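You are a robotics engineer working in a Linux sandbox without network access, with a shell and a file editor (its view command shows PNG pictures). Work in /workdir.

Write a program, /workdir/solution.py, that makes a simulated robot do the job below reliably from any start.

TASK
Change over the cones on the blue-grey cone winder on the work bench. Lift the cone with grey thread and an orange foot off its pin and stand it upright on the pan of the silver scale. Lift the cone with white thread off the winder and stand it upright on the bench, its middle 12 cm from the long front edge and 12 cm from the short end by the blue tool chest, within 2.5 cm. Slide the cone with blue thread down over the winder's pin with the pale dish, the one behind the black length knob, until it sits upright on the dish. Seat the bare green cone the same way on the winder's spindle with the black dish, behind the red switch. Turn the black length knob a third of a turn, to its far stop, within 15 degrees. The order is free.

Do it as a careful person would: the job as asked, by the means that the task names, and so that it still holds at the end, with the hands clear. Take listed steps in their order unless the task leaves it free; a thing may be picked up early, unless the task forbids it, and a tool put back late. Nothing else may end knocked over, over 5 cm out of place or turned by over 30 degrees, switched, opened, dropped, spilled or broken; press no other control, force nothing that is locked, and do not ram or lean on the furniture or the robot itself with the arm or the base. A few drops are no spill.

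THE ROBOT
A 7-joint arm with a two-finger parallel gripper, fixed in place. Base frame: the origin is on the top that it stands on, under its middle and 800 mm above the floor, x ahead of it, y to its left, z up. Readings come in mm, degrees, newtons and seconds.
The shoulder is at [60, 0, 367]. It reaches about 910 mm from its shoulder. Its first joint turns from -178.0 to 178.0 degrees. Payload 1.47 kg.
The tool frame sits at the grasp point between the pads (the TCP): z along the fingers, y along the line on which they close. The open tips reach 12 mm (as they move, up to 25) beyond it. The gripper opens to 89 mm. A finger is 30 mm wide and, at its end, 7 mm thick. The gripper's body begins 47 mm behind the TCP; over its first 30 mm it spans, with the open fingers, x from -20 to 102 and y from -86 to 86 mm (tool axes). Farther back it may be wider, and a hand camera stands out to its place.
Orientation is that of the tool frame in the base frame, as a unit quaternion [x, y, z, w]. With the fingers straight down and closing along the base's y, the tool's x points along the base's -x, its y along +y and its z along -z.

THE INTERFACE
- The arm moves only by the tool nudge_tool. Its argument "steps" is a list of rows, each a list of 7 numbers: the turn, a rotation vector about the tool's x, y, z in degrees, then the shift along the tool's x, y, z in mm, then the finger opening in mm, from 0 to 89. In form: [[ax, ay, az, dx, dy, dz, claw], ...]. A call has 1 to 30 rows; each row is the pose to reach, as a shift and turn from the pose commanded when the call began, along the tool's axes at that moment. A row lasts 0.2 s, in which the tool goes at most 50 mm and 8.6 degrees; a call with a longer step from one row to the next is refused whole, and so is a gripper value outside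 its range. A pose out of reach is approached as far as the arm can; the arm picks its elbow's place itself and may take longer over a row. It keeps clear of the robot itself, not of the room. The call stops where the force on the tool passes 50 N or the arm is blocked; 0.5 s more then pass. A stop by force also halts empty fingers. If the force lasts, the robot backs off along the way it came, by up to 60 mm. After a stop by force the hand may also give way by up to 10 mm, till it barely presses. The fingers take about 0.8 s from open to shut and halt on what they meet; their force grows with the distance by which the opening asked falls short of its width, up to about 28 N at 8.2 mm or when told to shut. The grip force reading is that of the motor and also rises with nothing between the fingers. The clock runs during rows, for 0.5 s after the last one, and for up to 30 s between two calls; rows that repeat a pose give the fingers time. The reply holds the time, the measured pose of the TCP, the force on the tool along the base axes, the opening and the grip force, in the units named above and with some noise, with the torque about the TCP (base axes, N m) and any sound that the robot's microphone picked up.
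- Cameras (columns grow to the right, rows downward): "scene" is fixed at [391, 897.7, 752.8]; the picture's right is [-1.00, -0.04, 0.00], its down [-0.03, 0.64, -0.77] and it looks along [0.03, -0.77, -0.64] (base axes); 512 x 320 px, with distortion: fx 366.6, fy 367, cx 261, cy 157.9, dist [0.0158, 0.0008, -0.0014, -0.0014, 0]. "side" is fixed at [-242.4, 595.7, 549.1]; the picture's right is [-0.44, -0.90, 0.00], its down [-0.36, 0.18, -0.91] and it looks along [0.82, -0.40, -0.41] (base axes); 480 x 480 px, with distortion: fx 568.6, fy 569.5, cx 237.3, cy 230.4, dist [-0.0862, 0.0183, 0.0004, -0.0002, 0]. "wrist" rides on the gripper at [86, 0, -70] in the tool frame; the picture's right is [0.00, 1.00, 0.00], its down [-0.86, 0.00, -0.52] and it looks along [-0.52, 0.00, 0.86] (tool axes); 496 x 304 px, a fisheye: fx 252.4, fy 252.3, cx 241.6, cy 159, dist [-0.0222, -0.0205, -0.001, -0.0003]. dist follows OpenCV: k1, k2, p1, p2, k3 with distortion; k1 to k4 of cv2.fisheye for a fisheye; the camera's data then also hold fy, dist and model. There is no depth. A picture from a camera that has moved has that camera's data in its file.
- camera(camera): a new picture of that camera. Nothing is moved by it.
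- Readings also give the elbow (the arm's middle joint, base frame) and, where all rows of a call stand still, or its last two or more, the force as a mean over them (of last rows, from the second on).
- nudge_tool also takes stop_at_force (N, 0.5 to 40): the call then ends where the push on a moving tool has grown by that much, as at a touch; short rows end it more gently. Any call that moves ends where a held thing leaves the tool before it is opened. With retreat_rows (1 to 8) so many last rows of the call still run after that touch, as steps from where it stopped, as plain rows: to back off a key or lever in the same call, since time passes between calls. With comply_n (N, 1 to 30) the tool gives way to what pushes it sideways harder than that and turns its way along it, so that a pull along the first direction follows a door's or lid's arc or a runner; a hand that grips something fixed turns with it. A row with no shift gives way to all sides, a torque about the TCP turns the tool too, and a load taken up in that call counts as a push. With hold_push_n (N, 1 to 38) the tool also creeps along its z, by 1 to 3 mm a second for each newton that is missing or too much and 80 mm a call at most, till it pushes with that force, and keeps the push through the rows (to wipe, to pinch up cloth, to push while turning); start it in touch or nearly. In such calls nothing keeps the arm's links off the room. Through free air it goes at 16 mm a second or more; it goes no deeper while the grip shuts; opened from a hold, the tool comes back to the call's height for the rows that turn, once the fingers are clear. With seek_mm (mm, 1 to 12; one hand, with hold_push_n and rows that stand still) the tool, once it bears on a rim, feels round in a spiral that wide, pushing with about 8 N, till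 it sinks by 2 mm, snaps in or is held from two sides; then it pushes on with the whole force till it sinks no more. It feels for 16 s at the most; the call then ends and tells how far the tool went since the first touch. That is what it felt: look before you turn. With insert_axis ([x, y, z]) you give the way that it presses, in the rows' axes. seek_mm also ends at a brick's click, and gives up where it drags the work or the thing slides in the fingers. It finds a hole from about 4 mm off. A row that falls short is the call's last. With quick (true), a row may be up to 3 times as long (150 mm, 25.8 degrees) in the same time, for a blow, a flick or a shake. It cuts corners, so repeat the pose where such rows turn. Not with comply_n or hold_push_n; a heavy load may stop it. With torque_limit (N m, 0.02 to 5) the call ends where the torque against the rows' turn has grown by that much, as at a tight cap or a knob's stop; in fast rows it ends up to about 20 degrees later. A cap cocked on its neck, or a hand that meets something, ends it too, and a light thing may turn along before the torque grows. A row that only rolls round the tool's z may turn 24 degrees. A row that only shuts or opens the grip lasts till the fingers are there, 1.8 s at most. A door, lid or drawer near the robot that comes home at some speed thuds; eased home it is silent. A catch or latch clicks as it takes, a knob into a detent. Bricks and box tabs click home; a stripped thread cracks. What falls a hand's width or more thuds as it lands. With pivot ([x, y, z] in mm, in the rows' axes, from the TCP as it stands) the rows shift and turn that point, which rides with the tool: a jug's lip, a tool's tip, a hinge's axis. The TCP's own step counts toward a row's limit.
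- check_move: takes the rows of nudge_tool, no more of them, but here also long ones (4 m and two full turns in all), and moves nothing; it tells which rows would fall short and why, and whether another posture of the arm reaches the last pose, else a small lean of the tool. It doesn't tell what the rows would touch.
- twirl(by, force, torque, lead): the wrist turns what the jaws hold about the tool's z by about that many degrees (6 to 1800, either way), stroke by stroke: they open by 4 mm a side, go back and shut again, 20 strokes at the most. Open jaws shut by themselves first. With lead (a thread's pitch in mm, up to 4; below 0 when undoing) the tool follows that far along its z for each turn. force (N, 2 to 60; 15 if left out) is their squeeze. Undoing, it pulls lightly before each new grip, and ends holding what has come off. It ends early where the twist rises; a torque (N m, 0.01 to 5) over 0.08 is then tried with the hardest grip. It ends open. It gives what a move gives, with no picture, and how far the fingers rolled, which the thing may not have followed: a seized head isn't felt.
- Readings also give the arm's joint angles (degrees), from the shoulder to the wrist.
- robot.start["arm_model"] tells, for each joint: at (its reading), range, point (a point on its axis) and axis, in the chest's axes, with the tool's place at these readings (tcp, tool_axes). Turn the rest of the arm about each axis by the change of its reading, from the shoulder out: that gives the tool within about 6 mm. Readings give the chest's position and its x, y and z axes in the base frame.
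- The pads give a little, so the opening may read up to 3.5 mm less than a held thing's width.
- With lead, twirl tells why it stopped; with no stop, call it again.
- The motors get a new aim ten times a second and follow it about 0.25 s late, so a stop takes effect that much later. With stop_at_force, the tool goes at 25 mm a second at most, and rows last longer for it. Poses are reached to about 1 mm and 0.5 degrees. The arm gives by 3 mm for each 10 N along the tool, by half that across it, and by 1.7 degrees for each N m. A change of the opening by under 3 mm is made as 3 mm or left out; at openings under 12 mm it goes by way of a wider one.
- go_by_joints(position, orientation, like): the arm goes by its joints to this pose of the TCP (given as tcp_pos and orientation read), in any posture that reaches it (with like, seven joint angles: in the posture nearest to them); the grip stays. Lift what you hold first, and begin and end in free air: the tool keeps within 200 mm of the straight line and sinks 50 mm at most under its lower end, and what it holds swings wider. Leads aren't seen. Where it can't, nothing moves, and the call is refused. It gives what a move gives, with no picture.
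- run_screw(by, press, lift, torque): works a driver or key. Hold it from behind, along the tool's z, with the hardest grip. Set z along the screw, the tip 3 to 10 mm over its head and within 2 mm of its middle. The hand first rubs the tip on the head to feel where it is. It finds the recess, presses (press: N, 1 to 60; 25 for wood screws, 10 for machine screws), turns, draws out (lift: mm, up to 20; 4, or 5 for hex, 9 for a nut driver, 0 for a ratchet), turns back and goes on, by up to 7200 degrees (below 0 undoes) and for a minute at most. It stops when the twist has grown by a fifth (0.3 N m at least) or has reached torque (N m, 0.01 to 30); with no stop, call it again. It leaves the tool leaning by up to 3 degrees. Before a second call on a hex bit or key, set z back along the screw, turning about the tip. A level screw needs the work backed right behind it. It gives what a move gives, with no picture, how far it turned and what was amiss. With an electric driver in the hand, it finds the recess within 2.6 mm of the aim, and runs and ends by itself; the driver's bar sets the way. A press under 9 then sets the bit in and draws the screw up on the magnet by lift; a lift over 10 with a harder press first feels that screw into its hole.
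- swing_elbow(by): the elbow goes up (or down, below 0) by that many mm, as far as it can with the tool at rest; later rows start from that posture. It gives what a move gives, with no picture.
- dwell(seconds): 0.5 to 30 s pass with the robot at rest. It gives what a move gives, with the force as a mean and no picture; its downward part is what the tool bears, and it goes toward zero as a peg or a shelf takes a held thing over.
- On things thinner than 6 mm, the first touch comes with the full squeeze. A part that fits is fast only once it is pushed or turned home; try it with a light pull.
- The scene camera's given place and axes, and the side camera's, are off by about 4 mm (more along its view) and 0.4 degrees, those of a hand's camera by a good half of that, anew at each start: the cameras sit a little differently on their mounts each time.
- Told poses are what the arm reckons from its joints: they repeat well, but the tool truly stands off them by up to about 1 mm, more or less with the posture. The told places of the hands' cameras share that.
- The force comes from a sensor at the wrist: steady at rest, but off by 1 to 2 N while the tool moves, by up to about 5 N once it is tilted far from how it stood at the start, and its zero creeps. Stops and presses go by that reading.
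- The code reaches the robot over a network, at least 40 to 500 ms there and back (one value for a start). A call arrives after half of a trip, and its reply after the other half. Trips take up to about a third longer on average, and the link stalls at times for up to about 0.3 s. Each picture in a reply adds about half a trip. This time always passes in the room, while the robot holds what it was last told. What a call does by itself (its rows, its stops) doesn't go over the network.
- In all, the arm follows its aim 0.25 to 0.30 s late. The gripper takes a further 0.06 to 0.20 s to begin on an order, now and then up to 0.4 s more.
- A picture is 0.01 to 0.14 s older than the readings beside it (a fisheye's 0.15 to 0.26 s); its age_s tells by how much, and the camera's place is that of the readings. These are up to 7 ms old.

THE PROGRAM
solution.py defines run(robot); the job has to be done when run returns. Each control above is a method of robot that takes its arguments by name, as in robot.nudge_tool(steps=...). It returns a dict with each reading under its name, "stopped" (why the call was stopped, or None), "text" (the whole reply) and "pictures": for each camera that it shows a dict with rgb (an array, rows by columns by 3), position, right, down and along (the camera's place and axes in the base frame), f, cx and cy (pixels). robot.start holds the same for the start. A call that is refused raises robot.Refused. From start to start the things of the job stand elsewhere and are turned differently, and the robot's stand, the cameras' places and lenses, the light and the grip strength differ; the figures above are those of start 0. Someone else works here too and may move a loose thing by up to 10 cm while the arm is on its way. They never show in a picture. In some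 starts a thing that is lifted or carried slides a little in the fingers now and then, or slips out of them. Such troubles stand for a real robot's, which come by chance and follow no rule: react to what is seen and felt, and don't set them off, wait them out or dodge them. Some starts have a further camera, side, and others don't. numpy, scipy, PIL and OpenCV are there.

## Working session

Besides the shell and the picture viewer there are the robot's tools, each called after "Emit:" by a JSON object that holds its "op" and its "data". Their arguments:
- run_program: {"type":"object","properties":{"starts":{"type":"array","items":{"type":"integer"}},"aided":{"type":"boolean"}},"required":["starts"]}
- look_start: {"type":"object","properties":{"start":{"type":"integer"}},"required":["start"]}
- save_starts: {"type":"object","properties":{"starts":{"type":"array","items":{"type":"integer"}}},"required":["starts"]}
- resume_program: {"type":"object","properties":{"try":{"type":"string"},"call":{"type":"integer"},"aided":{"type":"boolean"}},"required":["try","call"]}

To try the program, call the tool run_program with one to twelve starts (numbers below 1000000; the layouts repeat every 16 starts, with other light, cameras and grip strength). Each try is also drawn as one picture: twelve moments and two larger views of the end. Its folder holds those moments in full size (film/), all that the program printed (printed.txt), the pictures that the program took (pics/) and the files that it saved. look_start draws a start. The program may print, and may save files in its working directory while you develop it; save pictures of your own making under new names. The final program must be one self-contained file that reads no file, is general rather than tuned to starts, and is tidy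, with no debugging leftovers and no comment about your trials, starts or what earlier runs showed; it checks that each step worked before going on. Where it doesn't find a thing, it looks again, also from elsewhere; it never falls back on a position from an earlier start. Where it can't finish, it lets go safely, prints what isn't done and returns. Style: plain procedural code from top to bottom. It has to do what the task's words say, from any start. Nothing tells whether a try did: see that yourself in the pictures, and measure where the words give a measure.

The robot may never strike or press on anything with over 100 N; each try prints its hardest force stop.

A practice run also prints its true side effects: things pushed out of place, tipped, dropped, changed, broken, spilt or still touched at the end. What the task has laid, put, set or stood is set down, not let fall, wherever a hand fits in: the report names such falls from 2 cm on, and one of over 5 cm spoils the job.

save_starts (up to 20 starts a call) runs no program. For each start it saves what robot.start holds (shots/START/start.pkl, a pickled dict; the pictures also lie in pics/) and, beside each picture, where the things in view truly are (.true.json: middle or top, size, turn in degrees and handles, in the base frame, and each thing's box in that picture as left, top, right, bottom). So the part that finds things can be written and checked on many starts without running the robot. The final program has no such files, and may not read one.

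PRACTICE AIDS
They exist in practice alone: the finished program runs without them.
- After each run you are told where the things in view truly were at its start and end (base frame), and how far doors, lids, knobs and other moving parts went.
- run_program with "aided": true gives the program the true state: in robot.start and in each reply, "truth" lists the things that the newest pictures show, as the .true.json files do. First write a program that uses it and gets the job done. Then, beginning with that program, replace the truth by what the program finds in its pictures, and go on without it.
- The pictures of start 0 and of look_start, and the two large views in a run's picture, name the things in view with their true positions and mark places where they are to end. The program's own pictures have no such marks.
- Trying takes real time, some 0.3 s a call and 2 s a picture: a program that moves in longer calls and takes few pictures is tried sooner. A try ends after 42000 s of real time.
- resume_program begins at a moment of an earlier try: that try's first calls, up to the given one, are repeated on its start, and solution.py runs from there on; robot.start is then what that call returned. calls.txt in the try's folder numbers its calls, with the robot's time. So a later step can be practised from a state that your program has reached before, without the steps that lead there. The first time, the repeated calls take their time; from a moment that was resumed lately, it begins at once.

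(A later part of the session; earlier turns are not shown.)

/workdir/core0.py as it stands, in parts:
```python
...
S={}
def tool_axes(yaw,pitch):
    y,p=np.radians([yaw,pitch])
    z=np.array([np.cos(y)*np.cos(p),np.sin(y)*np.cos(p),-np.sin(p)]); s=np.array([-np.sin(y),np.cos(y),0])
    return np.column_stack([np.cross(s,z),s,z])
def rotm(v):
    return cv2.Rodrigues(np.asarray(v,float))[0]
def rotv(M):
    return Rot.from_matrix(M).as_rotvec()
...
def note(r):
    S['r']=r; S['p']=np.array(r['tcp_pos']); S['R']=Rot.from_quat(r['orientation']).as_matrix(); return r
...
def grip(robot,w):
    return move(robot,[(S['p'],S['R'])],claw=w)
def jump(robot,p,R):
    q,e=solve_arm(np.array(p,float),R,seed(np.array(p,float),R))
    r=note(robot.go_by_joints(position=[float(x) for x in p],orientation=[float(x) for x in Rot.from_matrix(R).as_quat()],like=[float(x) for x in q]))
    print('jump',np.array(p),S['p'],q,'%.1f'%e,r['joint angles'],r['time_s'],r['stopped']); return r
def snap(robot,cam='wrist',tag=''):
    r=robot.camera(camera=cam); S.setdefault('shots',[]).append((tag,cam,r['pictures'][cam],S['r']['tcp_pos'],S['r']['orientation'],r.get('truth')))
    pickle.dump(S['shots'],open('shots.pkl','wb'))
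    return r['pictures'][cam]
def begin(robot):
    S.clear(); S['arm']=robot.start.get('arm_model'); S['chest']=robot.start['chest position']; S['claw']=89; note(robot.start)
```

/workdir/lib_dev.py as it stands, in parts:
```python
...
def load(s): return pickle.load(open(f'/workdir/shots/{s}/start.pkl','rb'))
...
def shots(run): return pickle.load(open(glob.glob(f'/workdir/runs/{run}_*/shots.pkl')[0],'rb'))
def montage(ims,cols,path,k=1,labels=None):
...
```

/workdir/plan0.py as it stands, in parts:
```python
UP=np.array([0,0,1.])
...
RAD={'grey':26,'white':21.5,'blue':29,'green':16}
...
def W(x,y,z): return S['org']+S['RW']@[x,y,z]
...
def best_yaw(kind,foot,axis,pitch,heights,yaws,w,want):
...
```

```bash
cd /workdir; for f in runs/00[45]*/printed.txt; do echo $f; grep -E "^(move|jump|MOVED|  |grey|green|white|blue|lean|\[|Trace)" $f | sed -E 's/ q \[.*\] t/ t/; s/; the commanded.*//' | cut -c1-170; done | head -150
```

```text
runs/004_start0/printed.txt
move [242.6 473.8 450. ] -> [242.7 473.9 449.9] rot err 0.0 F [-0.3, 0.0, 0.0] w 89.0 0.1 t 0.8 None
jump [544.8 184.2 420. ] [543.9 185.7 420.9] [  20.8    7.8   -0.    92.2    0.    80.  -144.2] 0.0 [21.9, 7.9, -1.0, 91.8, 0.2, 80.4, -144.2] 3.2 None
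move [474.1 368.1 400. ] -> [475.6 365.5 399.2] rot err 0.6 F [0.1, 0.1, 0.1] w 89.0 0.0 t 6.1 None
move [417.5  99.4 380. ] -> [417.1 100.8 382. ] rot err 0.3 F [-0.1, 0.1, 0.1] w 89.0 0.0 t 9.6 None
grey yaw -15 h 128 gap 31.8 own 6.0 arm 44.1
move [665.  64. 293.] -> [664.6  63.1 291.7] rot err 0.2 F [0.2, -0.1, 0.1] w 78.1 0.0 t 13.1 None
move [665.  64. 213.] -> [664.7  64.  213.1] rot err 0.2 F [0.0, -0.2, -0.1] w 78.1 0.0 t 17.0 None
move [664.7  64.  213.1] -> [664.7  64.  213.3] rot err 0.2 F [-0.1, -0.2, 0.0] w 50.9 27.2 t 18.8 None
move [665.  64. 228.] -> [664.5  64.2 227.8] rot err 0.3 F [0.1, 0.1, -1.1] w 51.2 28.1 t 20.0 None
   held grey rel [  0.5  -0.2 -43.8] tilt 0
move [665.  64. 353.] -> [665.8  63.7 353.7] rot err 0.2 F [0.1, -0.1, -1.5] w 51.2 28.2 t 22.5 None
   held grey rel [  0.2   0.3 -44.7] tilt 0
move [332.  122.  353.7] -> [331.7 122.5 353.5] rot err 0.2 F [-0.1, 0.1, -1.0] w 51.2 27.7 t 25.6 None
move [332. 122. 176.] -> [332.4 122.5 175.6] rot err 0.3 F [0.0, -0.1, -1.1] w 51.2 27.6 t 28.6 None
   held grey rel [ -0.4  -0.5 -44.6] tilt 0
move [332. 122. 140.] -> [332.8 122.1 146.5] rot err 0.2 F [0.1, -0.1, 0.2] w 51.2 27.5 t 32.8 stopped in row 17: the force on the tool changed by as much as was asked
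  touch at 0.5
move [332.8 122.1 146.5] -> [331.8 121.  146.5] rot err 0.0 F [0.3, -0.1, -0.1] w 71.7 0.2 t 34.8 None
move [331.8 121.  236.5] -> [331.1 121.5 236.2] rot err 0.2 F [0.2, 0.2, 0.1] w 71.7 0.0 t 36.6 None
MOVED grey [332. 122. 131.] [332. 122. 102.] 0 t 36.6
green yaw -25 h 128 gap 118.4 own 6.0 arm 150.5
move [298. 375. 208.] -> [297.1 374.6 207.8] rot err 0.4 F [-0.2, -0.4, 0.1] w 57.6 0.0 t 40.9 None
move [298. 375. 128.] -> [298.5 375.5 128.3] rot err 0.3 F [0.2, 0.2, 0.1] w 57.6 0.1 t 44.8 None
move [298.5 375.5 128.3] -> [298.8 375.1 128. ] rot err 0.3 F [-0.2, -0.1, 0.2] w 33.6 28.0 t 46.3 None
move [298. 375. 143.] -> [297.  374.9 142.7] rot err 0.3 F [-0.1, -0.2, -0.5] w 33.6 28.0 t 47.3 None
   held green rel [  0.    0.1 -43.7] tilt 0
move [665.  64. 350.] -> [665.9  64.5 350.4] rot err 0.3 F [0.1, -0.1, -0.3] w 32.0 27.4 t 52.9 None
   held green rel [ -1.9   0.5 -44.4] tilt 0
move [665.  64. 243.] -> [665.1  63.6 242.3] rot err 0.2 F [0.1, 0.0, -0.4] w 32.0 27.9 t 55.1 None
   held green rel [ -2.1   0.4 -44.3] tilt 0
move [665.  64. 207.] -> [665.6  64.  213.5] rot err 0.3 F [0.1, -0.3, 0.7] w 32.0 27.9 t 59.5 stopped in row 18: the force on the tool changed by as much as was asked
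  touch at 0.5
move [665.6  64.  213.5] -> [664.6  64.2 213.7] rot err 0.0 F [0.3, 0.1, -0.3] w 52.5 0.0 t 60.7 None
move [664.6  64.2 303.7] -> [663.8  63.7 303.7] rot err 0.2 F [0.2, 0.3, -0.2] w 52.5 0.0 t 62.6 None
MOVED green [663.  64. 198.] [664.  65. 169.] 0 t 62.6
move [544.8 184.2 340. ] -> [544.7 184.  338.7] rot err 0.3 F [-0.2, 0.0, 0.0] w 52.5 0.2 t 64.9 None
white yaw -20 h 115 gap 25.2 own 12.0 arm 91.6
move [709.8 211.4 204. ] -> [710.5 211.5 203.8] rot err 0.2 F [-0.5, 3.0, -0.4] w 57.3 0.1 t 68.9 None
move [785. 184. 194.] -> [785.  184.  195.4] rot err 0.2 F [-0.5, 2.9, -0.4] w 57.3 0.0 t 72.9 None
move [785.  184.  195.4] -> [785.  183.9 195.4] rot err 0.2 F [-0.6, 3.0, -0.3] w 40.6 26.9 t 74.7 None
move [785. 184. 209.] -> [784.8 183.5 208.1] rot err 0.1 F [-0.8, 2.8, -0.8] w 40.6 27.7 t 75.7 None
   held white rel [  0.2   0.5 -32.1] tilt 0
move [691.  218.2 319. ] -> [711.3 211.1 319. ] rot err 0.4 F [-0.7, 2.9, -0.7] w 40.6 27.8 t 83.1 None
move [691.  218.2 319. ] -> [690.9 218.5 319.2] rot err 0.5 F [-0.5, 2.9, -0.6] w 40.6 27.0 t 84.7 None
   held white rel [  5.1  -2.5 -32.2] tilt 10
white yaw -5 h 115 gap 25.3 own 12.0 arm 90.2
move [523.2 509.1 330. ] -> [525.2 509.2 328.4] rot err 0.6 F [-1.1, 2.1, -1.0] w 40.3 26.0 t 87.9 None
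move [523.2 509.1 145. ] -> [522.2 510.9 145.2] rot err 0.3 F [-0.9, 2.3, -0.9] w 40.3 26.6 t 91.1 None
   held white rel [ -0.2   0.1 -33.2] tilt 1
move [523.2 509.1 109. ] -> [523.2 509.2 118.2] rot err 0.2 F [-1.2, 2.1, -1.2] w 40.3 26.3 t 95.3 stopped in row 17: the force on the tool changed by as much as was aske
  touch at 3.2
move [523.2 509.2 118.2] -> [523.3 509.2 118.4] rot err 0.0 F [-1.0, 2.2, -0.5] w 62.4 0.0 t 96.5 None
move [463.5 514.4 128.4] -> [463.  514.4 128.4] rot err 0.3 F [-0.8, 1.8, -0.7] w 62.4 0.0 t 98.1 None
MOVED white [522. 511. 112.] [524. 509.  84.] 0 t 98.1
lean 0.8107616697139448
move [709.8 279.2 181. ] -> [709.5 279.4 181.6] rot err 0.1 F [0.0, 0.4, -0.4] w 29.4 0.1 t 103.9 None
move [710.7 279.6 111. ] -> [711.3 279.6 111.1] rot err 0.3 F [0.1, -0.1, -0.4] w 29.4 0.1 t 107.5 None
move [711.3 279.6 111.1] -> [710.9 279.1 111.5] rot err 0.1 F [-2.7, -1.7, 0.6] w 9.9 27.4 t 108.7 None
move [710.7 279.6 111. ] -> [710.6 279.  111.5] rot err 0.4 F [-1.9, -1.6, 1.1] w 9.9 27.4 t 111.0 None
[-0.28, 0.21, 0.04]
move [710.7 279.6 111. ] -> [710.2 278.9 111.5] rot err 0.1 F [-4.8, -4.2, 3.4] w 9.9 28.1 t 113.2 None
[-0.16, 0.15, 0.02]
move [710.7 279.6 111. ] -> [709.9 278.9 111.5] rot err 0.2 F [-6.9, -5.3, 4.4] w 9.9 27.6 t 115.3 None
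[-0.19, 0.24, 0.04]
move [710.7 279.6 111. ] -> [709.8 279.1 111.5] rot err 0.2 F [-13.8, -8.1, 8.5] w 9.9 28.1 t 116.9 None
[-0.25, 0.37, 0.01]
move [710.7 279.6 111. ] -> [710.1 279.3 111.5] rot err 15.4 F [1.1, -0.4, -0.4] w 9.9 28.0 t 118.4 stopped in row 5: the torque grew by the amount asked
[-0.11, 0.16, 0.02]
move [710.1 279.3 111.5] -> [710.1 279.3 111.4] rot err 0.7 F [0.1, 0.1, -0.1] w 30.1 0.0 t 119.6 None
move [709.8 279.2 181. ] -> [709.4 279.4 180.5] rot err 0.1 F [0.0, 0.1, 0.2] w 30.1 0.1 t 121.0 None
move [652.7 279.  331. ] -> [653.  278.  331.1] rot err 0.2 F [-0.1, 0.1, 0.1] w 30.1 0.0 t 125.9 None
blue yaw 0 h 115 gap 56.0 own 10.5 arm 147.0
move [400. 385. 125.] -> [399.7 385.1 125.3] rot err 0.2 F [-1.1, 2.1, 0.0] w 84.5 0.1 t 130.8 None
move [480. 385. 115.] -> [480.2 384.5 115.6] rot err 0.3 F [-1.3, 1.8, -0.3] w 84.5 0.1 t 134.7 None
move [480.2 384.5 115.6] -> [479.7 384.6 115.1] rot err 0.4 F [-1.0, 1.7, 0.1] w 60.5 27.7 t 136.6 None
move [480. 385. 130.] -> [479.2 385.2 129.8] rot err 0.2 F [-1.2, 2.3, -2.3] w 60.5 27.4 t 137.5 None
   held blue rel [  0.8  -0.2 -30.8] tilt 0
move [691.2 218.4 319. ] -> [693.  218.3 318.5] rot err 0.3 F [-0.7, 3.6, -1.6] w 60.5 27.6 t 141.5 None
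   held blue rel [  5.   -2.3 -30.5] tilt 10
move [785.2 184.2 274. ] -> [784.6 183.4 274.6] rot err 0.3 F [-0.6, 3.1, -2.1] w 60.2 27.2 t 147.0 None
   held blue rel [  1.4  -1.4 -31.6] tilt 4
move [785.2 184.2 224. ] -> [785.2 184.4 224.1] rot err 0.5 F [-0.7, 3.1, -1.9] w 59.2 25.0 t 148.5 None
   held blue rel [  0.8  -0.4 -31.1] tilt 3
move [785.2 184.2 188. ] -> [784.6 184.1 196. ] rot err 0.2 F [-0.8, 2.9, -2.1] w 58.9 23.9 t 152.7 stopped in row 17: the force on the tool changed by as much as was ask
  touch at 2.0
move [784.6 184.1 196. ] -> [784.9 183.9 196.8] rot err 0.0 F [-0.6, 3.1, -0.2] w 77.1 0.0 t 153.9 None
move [709.7 211.3 206.8] -> [709.7 211.9 206.4] rot err 0.2 F [-0.6, 2.8, 0.0] w 77.1 0.1 t 155.7 None
MOVED blue [786. 184. 193.] [785. 183. 163.] 0 t 155.7
runs/004_start4/printed.txt
move [395.8 239.8 450. ] -> [395.8 239.9 450. ] rot err 0.0 F [0.0, 0.1, -0.2] w 88.8 0.0 t 0.8 None
jump [544.8 254.2 420. ] [545.5 253.7 419.1] [  27.7   13.9   -0.    84.3   -0.    81.8 -137.3] 0.0 [27.7, 14.2, -0.2, 84.0, 0.3, 82.0, -137.8] 2.1 None
move [474.1 438.1 400. ] -> [474.7 439.  400.3] rot err 0.4 F [0.1, 0.1, 0.3] w 88.8 0.0 t 4.3 None
move [417.5 169.4 380. ] -> [415.6 169.  378.7] rot err 0.5 F [0.0, 0.0, 0.0] w 88.8 0.1 t 7.0 None
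grey yaw -15 h 128 gap 31.0 own 6.0 arm 44.2
move [665. 134. 293.] -> [665.6 134.1 293.7] rot err 0.3 F [0.1, -0.1, 0.5] w 78.1 0.0 t 10.3 None
move [665. 134. 213.] -> [665.  134.  211.8] rot err 0.1 F [-0.1, 0.1, 0.1] w 78.1 0.0 t 14.3 None
move [665.  134.  211.8] -> [664.9 134.  212. ] rot err 0.1 F [0.0, 0.4, 0.2] w 52.2 27.5 t 16.2 None
move [665. 134. 228.] -> [665.  133.4 227.6] rot err 0.3 F [0.0, 0.1, -1.3] w 52.2 27.5 t 17.4 None
   held grey rel [ -1.    0.6 -42.6] tilt 0
move [665. 134. 353.] -> [664.7 135.2 352.5] rot err 0.4 F [0.0, 0.0, -1.2] w 52.2 27.6 t 19.9 None
   held grey rel [ -0.7  -0.2 -42.5] tilt 1
move [332.  192.  352.5] -> [332.1 190.7 351.9] rot err 0.4 F [-0.2, -0.2, -1.3] w 52.2 27.9 t 23.2 None
move [332. 192. 176.] -> [331.3 191.3 175.4] rot err 0.3 F [-0.2, 0.0, -1.4] w 52.2 27.6 t 26.2 None
   held grey rel [ -0.3   0.7 -43.4] tilt 0
move [332. 192. 140.] -> [332.4 192.9 145.1] rot err 0.1 F [-0.1, 0.2, 0.0] w 52.2 27.5 t 30.5 stopped in row 18: the force on the tool changed by as much as was asked
  touch at -0.9
move [332.4 192.9 145.1] -> [332.4 192.9 145. ] rot err 0.0 F [0.0, 0.2, -0.1] w 71.8 0.0 t 31.7 None
move [332.4 192.9 235. ] -> [332.5 193.  235.3] rot err 0.5 F [-0.2, 0.0, -0.3] w 71.8 0.0 t 33.5 None
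MOVED grey [331. 192. 132.] [332. 194. 102.] 0 t 33.5
green yaw -25 h 128 gap 101.5 own 6.0 arm 134.9
move [339. 410. 208.] -> [339.4 410.2 207.4] rot err 0.2 F [0.1, 0.1, -0.2] w 57.7 0.0 t 37.6 None
move [339. 410. 128.] -> [339.  410.  128.6] rot err 0.2 F [0.0, 0.1, -0.1] w 57.7 0.1 t 41.6 None
move [339.  410.  128.6] -> [339.  409.9 128.7] rot err 0.0 F [0.2, -0.1, 0.0] w 32.6 27.4 t 42.9 None
move [339. 410. 143.] -> [338.7 409.8 142.1] rot err 0.3 F [0.5, 0.0, -0.6] w 32.6 27.8 t 43.9 None
   held green rel [  0.3   0.2 -44.1] tilt 0
move [665. 134. 350.] -> [666.1 133.3 348.5] rot err 0.4 F [-0.1, 0.1, -0.4] w 32.6 27.7 t 49.0 None
   held green rel [ -0.1  -0.3 -44.5] tilt 0
move [665. 134. 243.] -> [664.7 134.1 243.4] rot err 0.3 F [0.2, -0.2, -0.3] w 32.6 27.6 t 51.4 None
   held green rel [  0.3  -0.1 -45.4] tilt 0
move [665. 134. 207.] -> [665.4 134.2 213.7] rot err 0.2 F [-0.1, -0.1, 0.4] w 32.6 28.1 t 55.9 stopped in row 19: the force on the tool changed by as much as was asked
  touch at 0.7
move [665.4 134.2 213.7] -> [665.4 134.2 213.7] rot err 0.0 F [-0.1, -0.1, -0.1] w 52.5 0.0 t 57.1 None
move [665.4 134.2 303.7] -> [665.2 134.4 303.1] rot err 0.1 F [0.0, 0.2, -0.4] w 52.5 0.1 t 58.9 None
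MOVED green [665. 134. 198.] [666. 134. 169.] 0 t 58.9
move [544.8 254.2 340. ] -> [544.1 253.  340.1] rot err 0.5 F [0.3, -0.3, -0.3] w 52.5 0.1 t 61.2 None
white yaw -20 h 115 gap 15.9 own 12.0 arm 82.2
move [655.8 255.4 203. ] -> [656.3 256.3 204.5] rot err 0.3 F [-0.2, 0.6, -0.1] w 57.4 0.1 t 65.1 None
move [731. 228. 193.] -> [731.1 227.4 192.8] rot err 0.2 F [-0.6, 0.5, -0.2] w 57.4 0.1 t 69.1 None
move [731.1 227.4 192.8] -> [731.  227.7 193.6] rot err 0.3 F [-0.6, 0.0, 2.5] w 40.3 27.4 t 70.9 None
move [731. 228. 208.] -> [730.6 228.5 206.2] rot err 0.3 F [-0.6, 0.6, -1.1] w 40.3 27.5 t 72.0 None
   held white rel [ -0.6   0.5 -30.2] tilt 2
move [637.  262.2 293. ] -> [637.7 262.7 293.9] rot err 0.3 F [-0.4, 0.5, -1.2] w 40.3 27.9 t 78.0 None
   held white rel [ -0.7   0.3 -30.9] tilt 2
white yaw 0 h 115 gap 60.9 own 12.0 arm 122.6
move [523.2 579.1 330. ] -> [523.2 578.3 330.4] rot err 0.2 F [-0.7, 0.1, -0.7] w 40.3 27.3 t 81.1 None
move [523.2 579.1 145. ] -> [522.9 579.6 147.9] rot err 0.7 F [-1.2, 0.5, 0.2] w 0.7 2.5 t 84.3 stopped in row 13: the held thing left the tool
   held white rel [ 35.1  -3.6 -53.9] tilt 17
move [523.2 579.1 109. ] -> [522.7 578.8 108.3] rot err 0.3 F [-0.5, 0.3, -0.2] w 0.0 22.6 t 89.0 None
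  touch at -6.7
move [522.7 578.8 108.3] -> [523.4 578.7 108.7] rot err 0.4 F [-0.7, 0.5, -0.1] w 63.3 0.1 t 90.6 None
move [463.4 578.7 118.7] -> [463.3 579.2 119.7] rot err 0.2 F [-0.6, 0.2, -0.1] w 63.3 0.1 t 92.2 None
MOVED white [558. 576.  94.] [522. 578.  84.] 0 t 92.2
lean 7.87083665602618
move [700.5 344.  180.2] -> [700.7 344.7 180.9] rot err 0.3 F [0.0, 0.1, 0.1] w 30.3 0.2 t 98.2 None
move [708.9 348.6 110.8] -> [709.1 348.5 110.4] rot err 0.3 F [-0.1, 0.2, 0.0] w 30.3 0.1 t 101.7 None
move [709.1 348.5 110.4] -> [706.5 346.1 109.5] rot err 1.3 F [-3.5, -2.4, 2.3] w 19.2 27.6 t 102.9 None
move [708.9 348.6 110.8] -> [708.4 348.6 113.4] rot err 0.4 F [-8.1, -5.3, 5.8] w 11.5 28.3 t 105.2 None
[-0.38, 0.54, 0.04]
move [708.9 348.6 110.8] -> [708.1 348.7 113.9] rot err 0.3 F [-13.2, -6.7, 11.2] w 11.1 28.0 t 107.5 None
```

```bash
cd /workdir; grep -A22 "^lean" runs/004_start4/printed.txt | grep -vE "^(time|tcp|orien|joint|elbow|chest|gripper|finger)" | sed -E 's/ q \[.*\] t/ t/' | cut -c1-150 | tail -n +5;  python3 -c "
from lib_dev import *
s=pickle.load(open('runs/004_start4/shots.pkl','rb'))
keep=['over1','over2','over3','over spindle','above green','pre white','at white','lift white','above white','knob','knob done','pre blue','before pin','on pin','put blue']
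s=[[x for x in s if x[0]==k][-1] for k in keep]
montage([x[2]['rgb'] for x in s],3,'/tmp/a.png',1,[x[0] for x in s])"
```

```text
force: [-3.5, -2.4, 2.3]
mean force: [-3.55, -2.48, 1.98]
ft_torque: [-0.44, 0.41, 0.01]
move [708.9 348.6 110.8] -> [708.4 348.6 113.4] rot err 0.4 F [-8.1, -5.3, 5.8] w 11.5 28.3 t 105.2 None
[-0.38, 0.54, 0.04]
move [708.9 348.6 110.8] -> [708.1 348.7 113.9] rot err 0.3 F [-13.2, -6.7, 11.2] w 11.1 28.0 t 107.5 None
[-0.41, 0.58, 0.05]
move [708.9 348.6 110.8] -> [708.3 348.8 113.8] rot err 0.7 F [-20.8, -10.5, 15.9] w 10.0 27.5 t 109.7 None
[-0.03, 0.59, 0.04]
```

View /tmp/a.png

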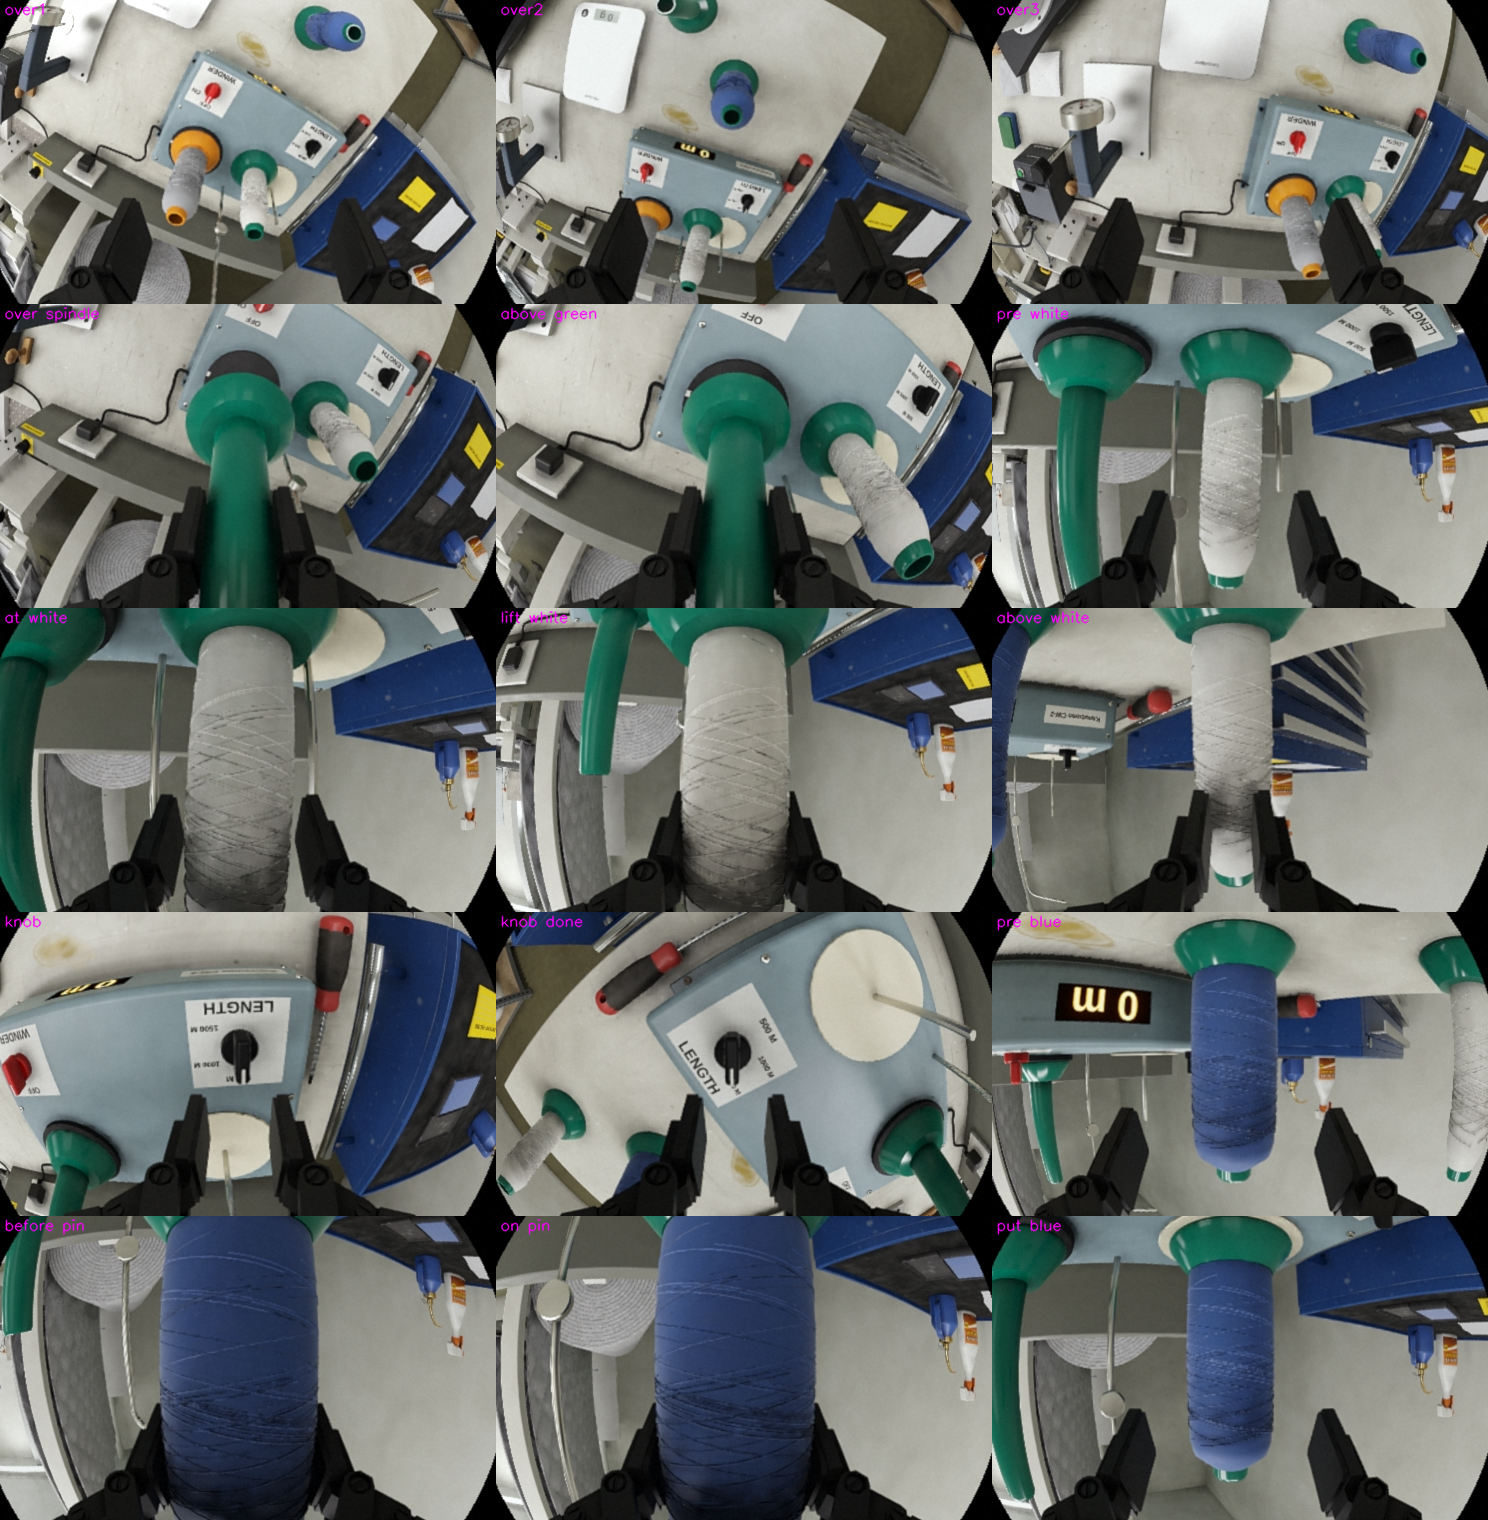

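```bash
cd /workdir; cat > ex3.py <<'E'
_print=print
def print(*a):
    with open('log.txt','a') as f: _print(*a,file=f)
def say(*a):
    print(*a); _print(*a)
class Lost(Exception): pass
_move=move
def move(robot,*a,**k):
    r=_move(robot,*a,**k)
    if S.get('held') and r['gripper_width']<15:
        say('LOST',S['held'],'tcp',S['RW'].T@(S['p']-S['org']),'t',r['time_s'],'held since',S['t0']); raise Lost()
    return r
def things(r):
    T=r.get('truth') or []; return T['things'] if isinstance(T,dict) else T
def update(r):
    for t in things(r):
        if t['name'].endswith(' cone'):
            c=np.array(t['centre'])
            k={'wound bobbin cone':'grey','empty cone':'green'}.get(t['name'])
            if k is None:
                known=[k for k in('white','blue') if k in S['mid']]
                both=[np.array(u['centre']) for u in things(r) if u['name']=='thread cone']
                if len(known)<2: k='white' if c[2]>120 else 'blue'
                else:
                    a=S.get('job') if S.get('job') in known else 'white'; b='blue' if a=='white' else 'white'
                    k=b if np.linalg.norm(S['mid'][b]-c)<min(105,*[np.linalg.norm(S['mid'][b]-u)+.1 for u in both]) and (len(both)>1 or np.linalg.norm(S['mid'][b]-c)<20) else a
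            if k in S['mid'] and k!=S.get('held') and k!=S.get('last') and np.linalg.norm(S['mid'][k]-c)>4: say('MOVED',k,S['RW'].T@(S['mid'][k]-S['org']),S['RW'].T@(c-S['org']),t['tilt'],'t',S['r']['time_s'])
            S['mid'][k]=c; S['cones'][k]=(c-[0,0,84],UP); S['tilt'][k]=t['tilt']
            if k==S.get('held'):
                rel=S['R'].T@(c-S['p']); print('   held',k,'rel',rel,'tilt',t['tilt'])
                if np.linalg.norm(rel-S['rel'])>5: say('SLID',k,S['R']@(rel-S['rel']),'tilt',t['tilt'],S['shots'][-1][0],'dt %.1f'%(S['r']['time_s']-S['t0']))
                S['rel']=rel
def see(robot,tag,cam='wrist'):
    snap(robot,cam,tag); update({'truth':S['shots'][-1][5]})
def pick(robot,kind,pitch,heights,yaws,want):
    w=min(89,2*RAD[kind]+(14 if kind=='white' else 26)); S['job']=kind
    for tries in range(3):
        foot=S['cones'][kind][0]; y,h=best_yaw(kind,foot,UP,pitch,heights,yaws,w,want)
        R=tool_axes(y,pitch); p=foot+h*UP; pre=p+(80*UP if pitch>80 else -85*tool_axes(y,0)[:,2]+15*UP)
        z=max(330,pre[2])
        if pitch<80:
            move(robot,[([*S['p'][:2],z],S['R']),([*(foot-100*tool_axes(y,0)[:,2])[:2],foot[2]+230],tool_axes(y,65))],claw=w); see(robot,'hover '+kind)
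            if np.linalg.norm(S['cones'][kind][0]-foot)>3: continue
            move(robot,[(pre,R)])
        else: move(robot,[([*S['p'][:2],z],S['R']),([*pre[:2],z],R),(pre,R)],claw=w)
        see(robot,'pre '+kind)
        if np.linalg.norm(S['cones'][kind][0]-foot)<3: break
    S['last']=None
    move(robot,[(p,R)],mm=10,stop_at_force=8); see(robot,'at '+kind)
    grip(robot,0); S['held']=kind; S['t0']=S['r']['time_s']; S['rel']=S['R'].T@(S['mid'][kind]-S['p'])
    move(robot,[(p+15*UP,R)],mm=8); see(robot,'lift0 '+kind)
    return y,h,p,R
def put(robot,kind,p,R,back):
    move(robot,[(p+30*UP,R)],mm=15); see(robot,'above '+kind)
    move(robot,[(p-6*UP,R)],mm=2,stop_at_force=4); print('  touch at %.1f'%(S['p'][2]-p[2]))
    S['held']=None;S['last']=kind; grip(robot,min(89,2*RAD[kind]+20))
    move(robot,[(S['p']+back,R)],mm=15); see(robot,'put '+kind)
def do_grey(robot):
    y,h,p,R=pick(robot,'grey',90,[128],range(-75,0,10),-20)
    move(robot,[(p+140*UP,R)],mm=15); see(robot,'lift grey')
    q=W(194.5,-276.5,18+h); move(robot,[([*q[:2],S['p'][2]],R)])
    put(robot,'grey',q,R,90*UP)
def do_green(robot):
    y,h,p,R=pick(robot,'green',90,[128],range(-75,20,10),-20)
    R2=tool_axes(-20,90); q=W(0,0,85+h)
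    move(robot,[([*p[:2],350],R),([*q[:2],350],R2)]); see(robot,'over spindle')
    put(robot,'green',q,R2,90*UP)
    move(robot,[([*S['p'][:2],340],S['R']),(W(0,-170,340),S['R'])])
def do_white(robot):
    y,h,p,R=pick(robot,'white',35,[90,80,100],range(-45,20 if S['mid']['white'][2]<120 else -10,5),-20)
    b=-tool_axes(y,0)[:,2]
    if np.linalg.norm((p-W(-170,0,0))[:2])<20:
        Rt=tool_axes(y,25)
        move(robot,[(p+80*UP,R),(p+115*UP+25*b,Rt),(p+125*UP+40*b,Rt),(p+125*UP+100*b,Rt)],mm=6,stop_at_force=10)
    else:
        move(robot,[(p+45*UP+S['RW']@[20,-35,0],R),(p+100*UP+100*b,R)],mm=8,stop_at_force=10)
    see(robot,'lift white')
    g=W(-214.5,-415,0); y,_=best_yaw('white',g,UP,35,[h],range(-45,60,5),63,0); R=tool_axes(y,35)
    move(robot,[([*S['p'][:2],290],S['R']),([*g[:2],290],R)]); see(robot,'over goal')
    put(robot,'white',g+h*UP,R,-70*tool_axes(y,0)[:,2]+10*UP)
def do_knob(robot):
    k=W(-185,-120,111); rad=k[:2]-[60,0]; D=np.linalg.norm(rad); rad=rad/D
    lean=max(0,(D-710)/247); L=rotm(np.array([rad[1],-rad[0],0])*lean); print('lean',np.degrees(lean))
    R=L@tool_axes(-45,90); k=W(-185,-120,96)-20*R[:,2]
    move(robot,[([*S['p'][:2],330],S['R']),(k-110*R[:,2]+S['RW']@[40,-40,110],R),(k-70*R[:,2],R)],claw=30); see(robot,'knob')
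    move(robot,[(k,R)],mm=10,stop_at_force=8); grip(robot,0); see(robot,'knob held'); w=S['r']['gripper_width']
    grip(robot,w+3.5); F=[]
    for a in (40,80,110,145):
        r=move(robot,[(k,R@rotm([0,0,np.radians(a)]))],deg=4,torque_limit=.3); F.append(round(float(np.linalg.norm(r['force']))))
    say('knob w',w,r['gripper_width'],'F',F,'turn %.0f'%np.degrees(np.linalg.norm(rotv(R.T@S['R']))))
    grip(robot,30); move(robot,[(k-70*R[:,2],S['R'])]); see(robot,'knob done')
    move(robot,[(k-110*R[:,2]+S['RW']@[40,-40,110],R)])
def do_blue(robot):
    y,h,p,R=pick(robot,'blue',28,[90,100],range(-45,60,5),0)
    y=-20;R2=tool_axes(y,28);Rt=tool_axes(y,18);b=-tool_axes(y,0)[:,2];q=W(-170,0,79+h)
    move(robot,[([*p[:2],290],R),(q+125*UP+100*b,Rt)]); see(robot,'before pin')
    move(robot,[(q+125*UP+40*b,Rt),(q+115*UP+25*b,Rt),(q+80*UP,R2)],mm=6,stop_at_force=10); see(robot,'on pin')
    put(robot,'blue',q,R2,80*b+10*UP); see(robot,'end','scene')
def run(robot):
    begin(robot); S['mid']={};S['cones']={};S['tilt']={}
    sp=np.array([t for t in things(robot.start) if t['name']=='winder spindle seat'][0]['top']);sp[2]=0
    S['org']=sp;S['RW']=np.array([[-1,1,0],[-1,-1,0],[0,0,2**.5]])/2**.5
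    update(robot.start)
    move(robot,[([*S['p'][:2],450],S['R'])])
    jump(robot,W(-30,-400,380),tool_axes(15,90)); see(robot,'over1')
    move(robot,[(W(170,-300,380),tool_axes(-15,90))]); see(robot,'over2')
    move(robot,[(W(-60,-190,340),tool_axes(-40,90))]); see(robot,'over3')
    for kind,f in [('grey',do_grey),('green',do_green),('white',do_white),('knob',do_knob),('blue',do_blue)]:
        for n in range(2):
            try: f(robot); break
            except Lost:
                S['held']=None; S['last']=kind; note(robot.dwell(seconds=3)); see(robot,'lost'); see(robot,'lost','scene')
                say('   now',S['RW'].T@(S['mid'][kind]-S['org']),'tilt',S['tilt'][kind])
                if S['tilt'][kind]>8: return
                move(robot,[(S['p']-60*S['R'][:,2],S['R'])])
E
cat core0.py plan0.py ex3.py > solution.py
```

```text
(no output)
```

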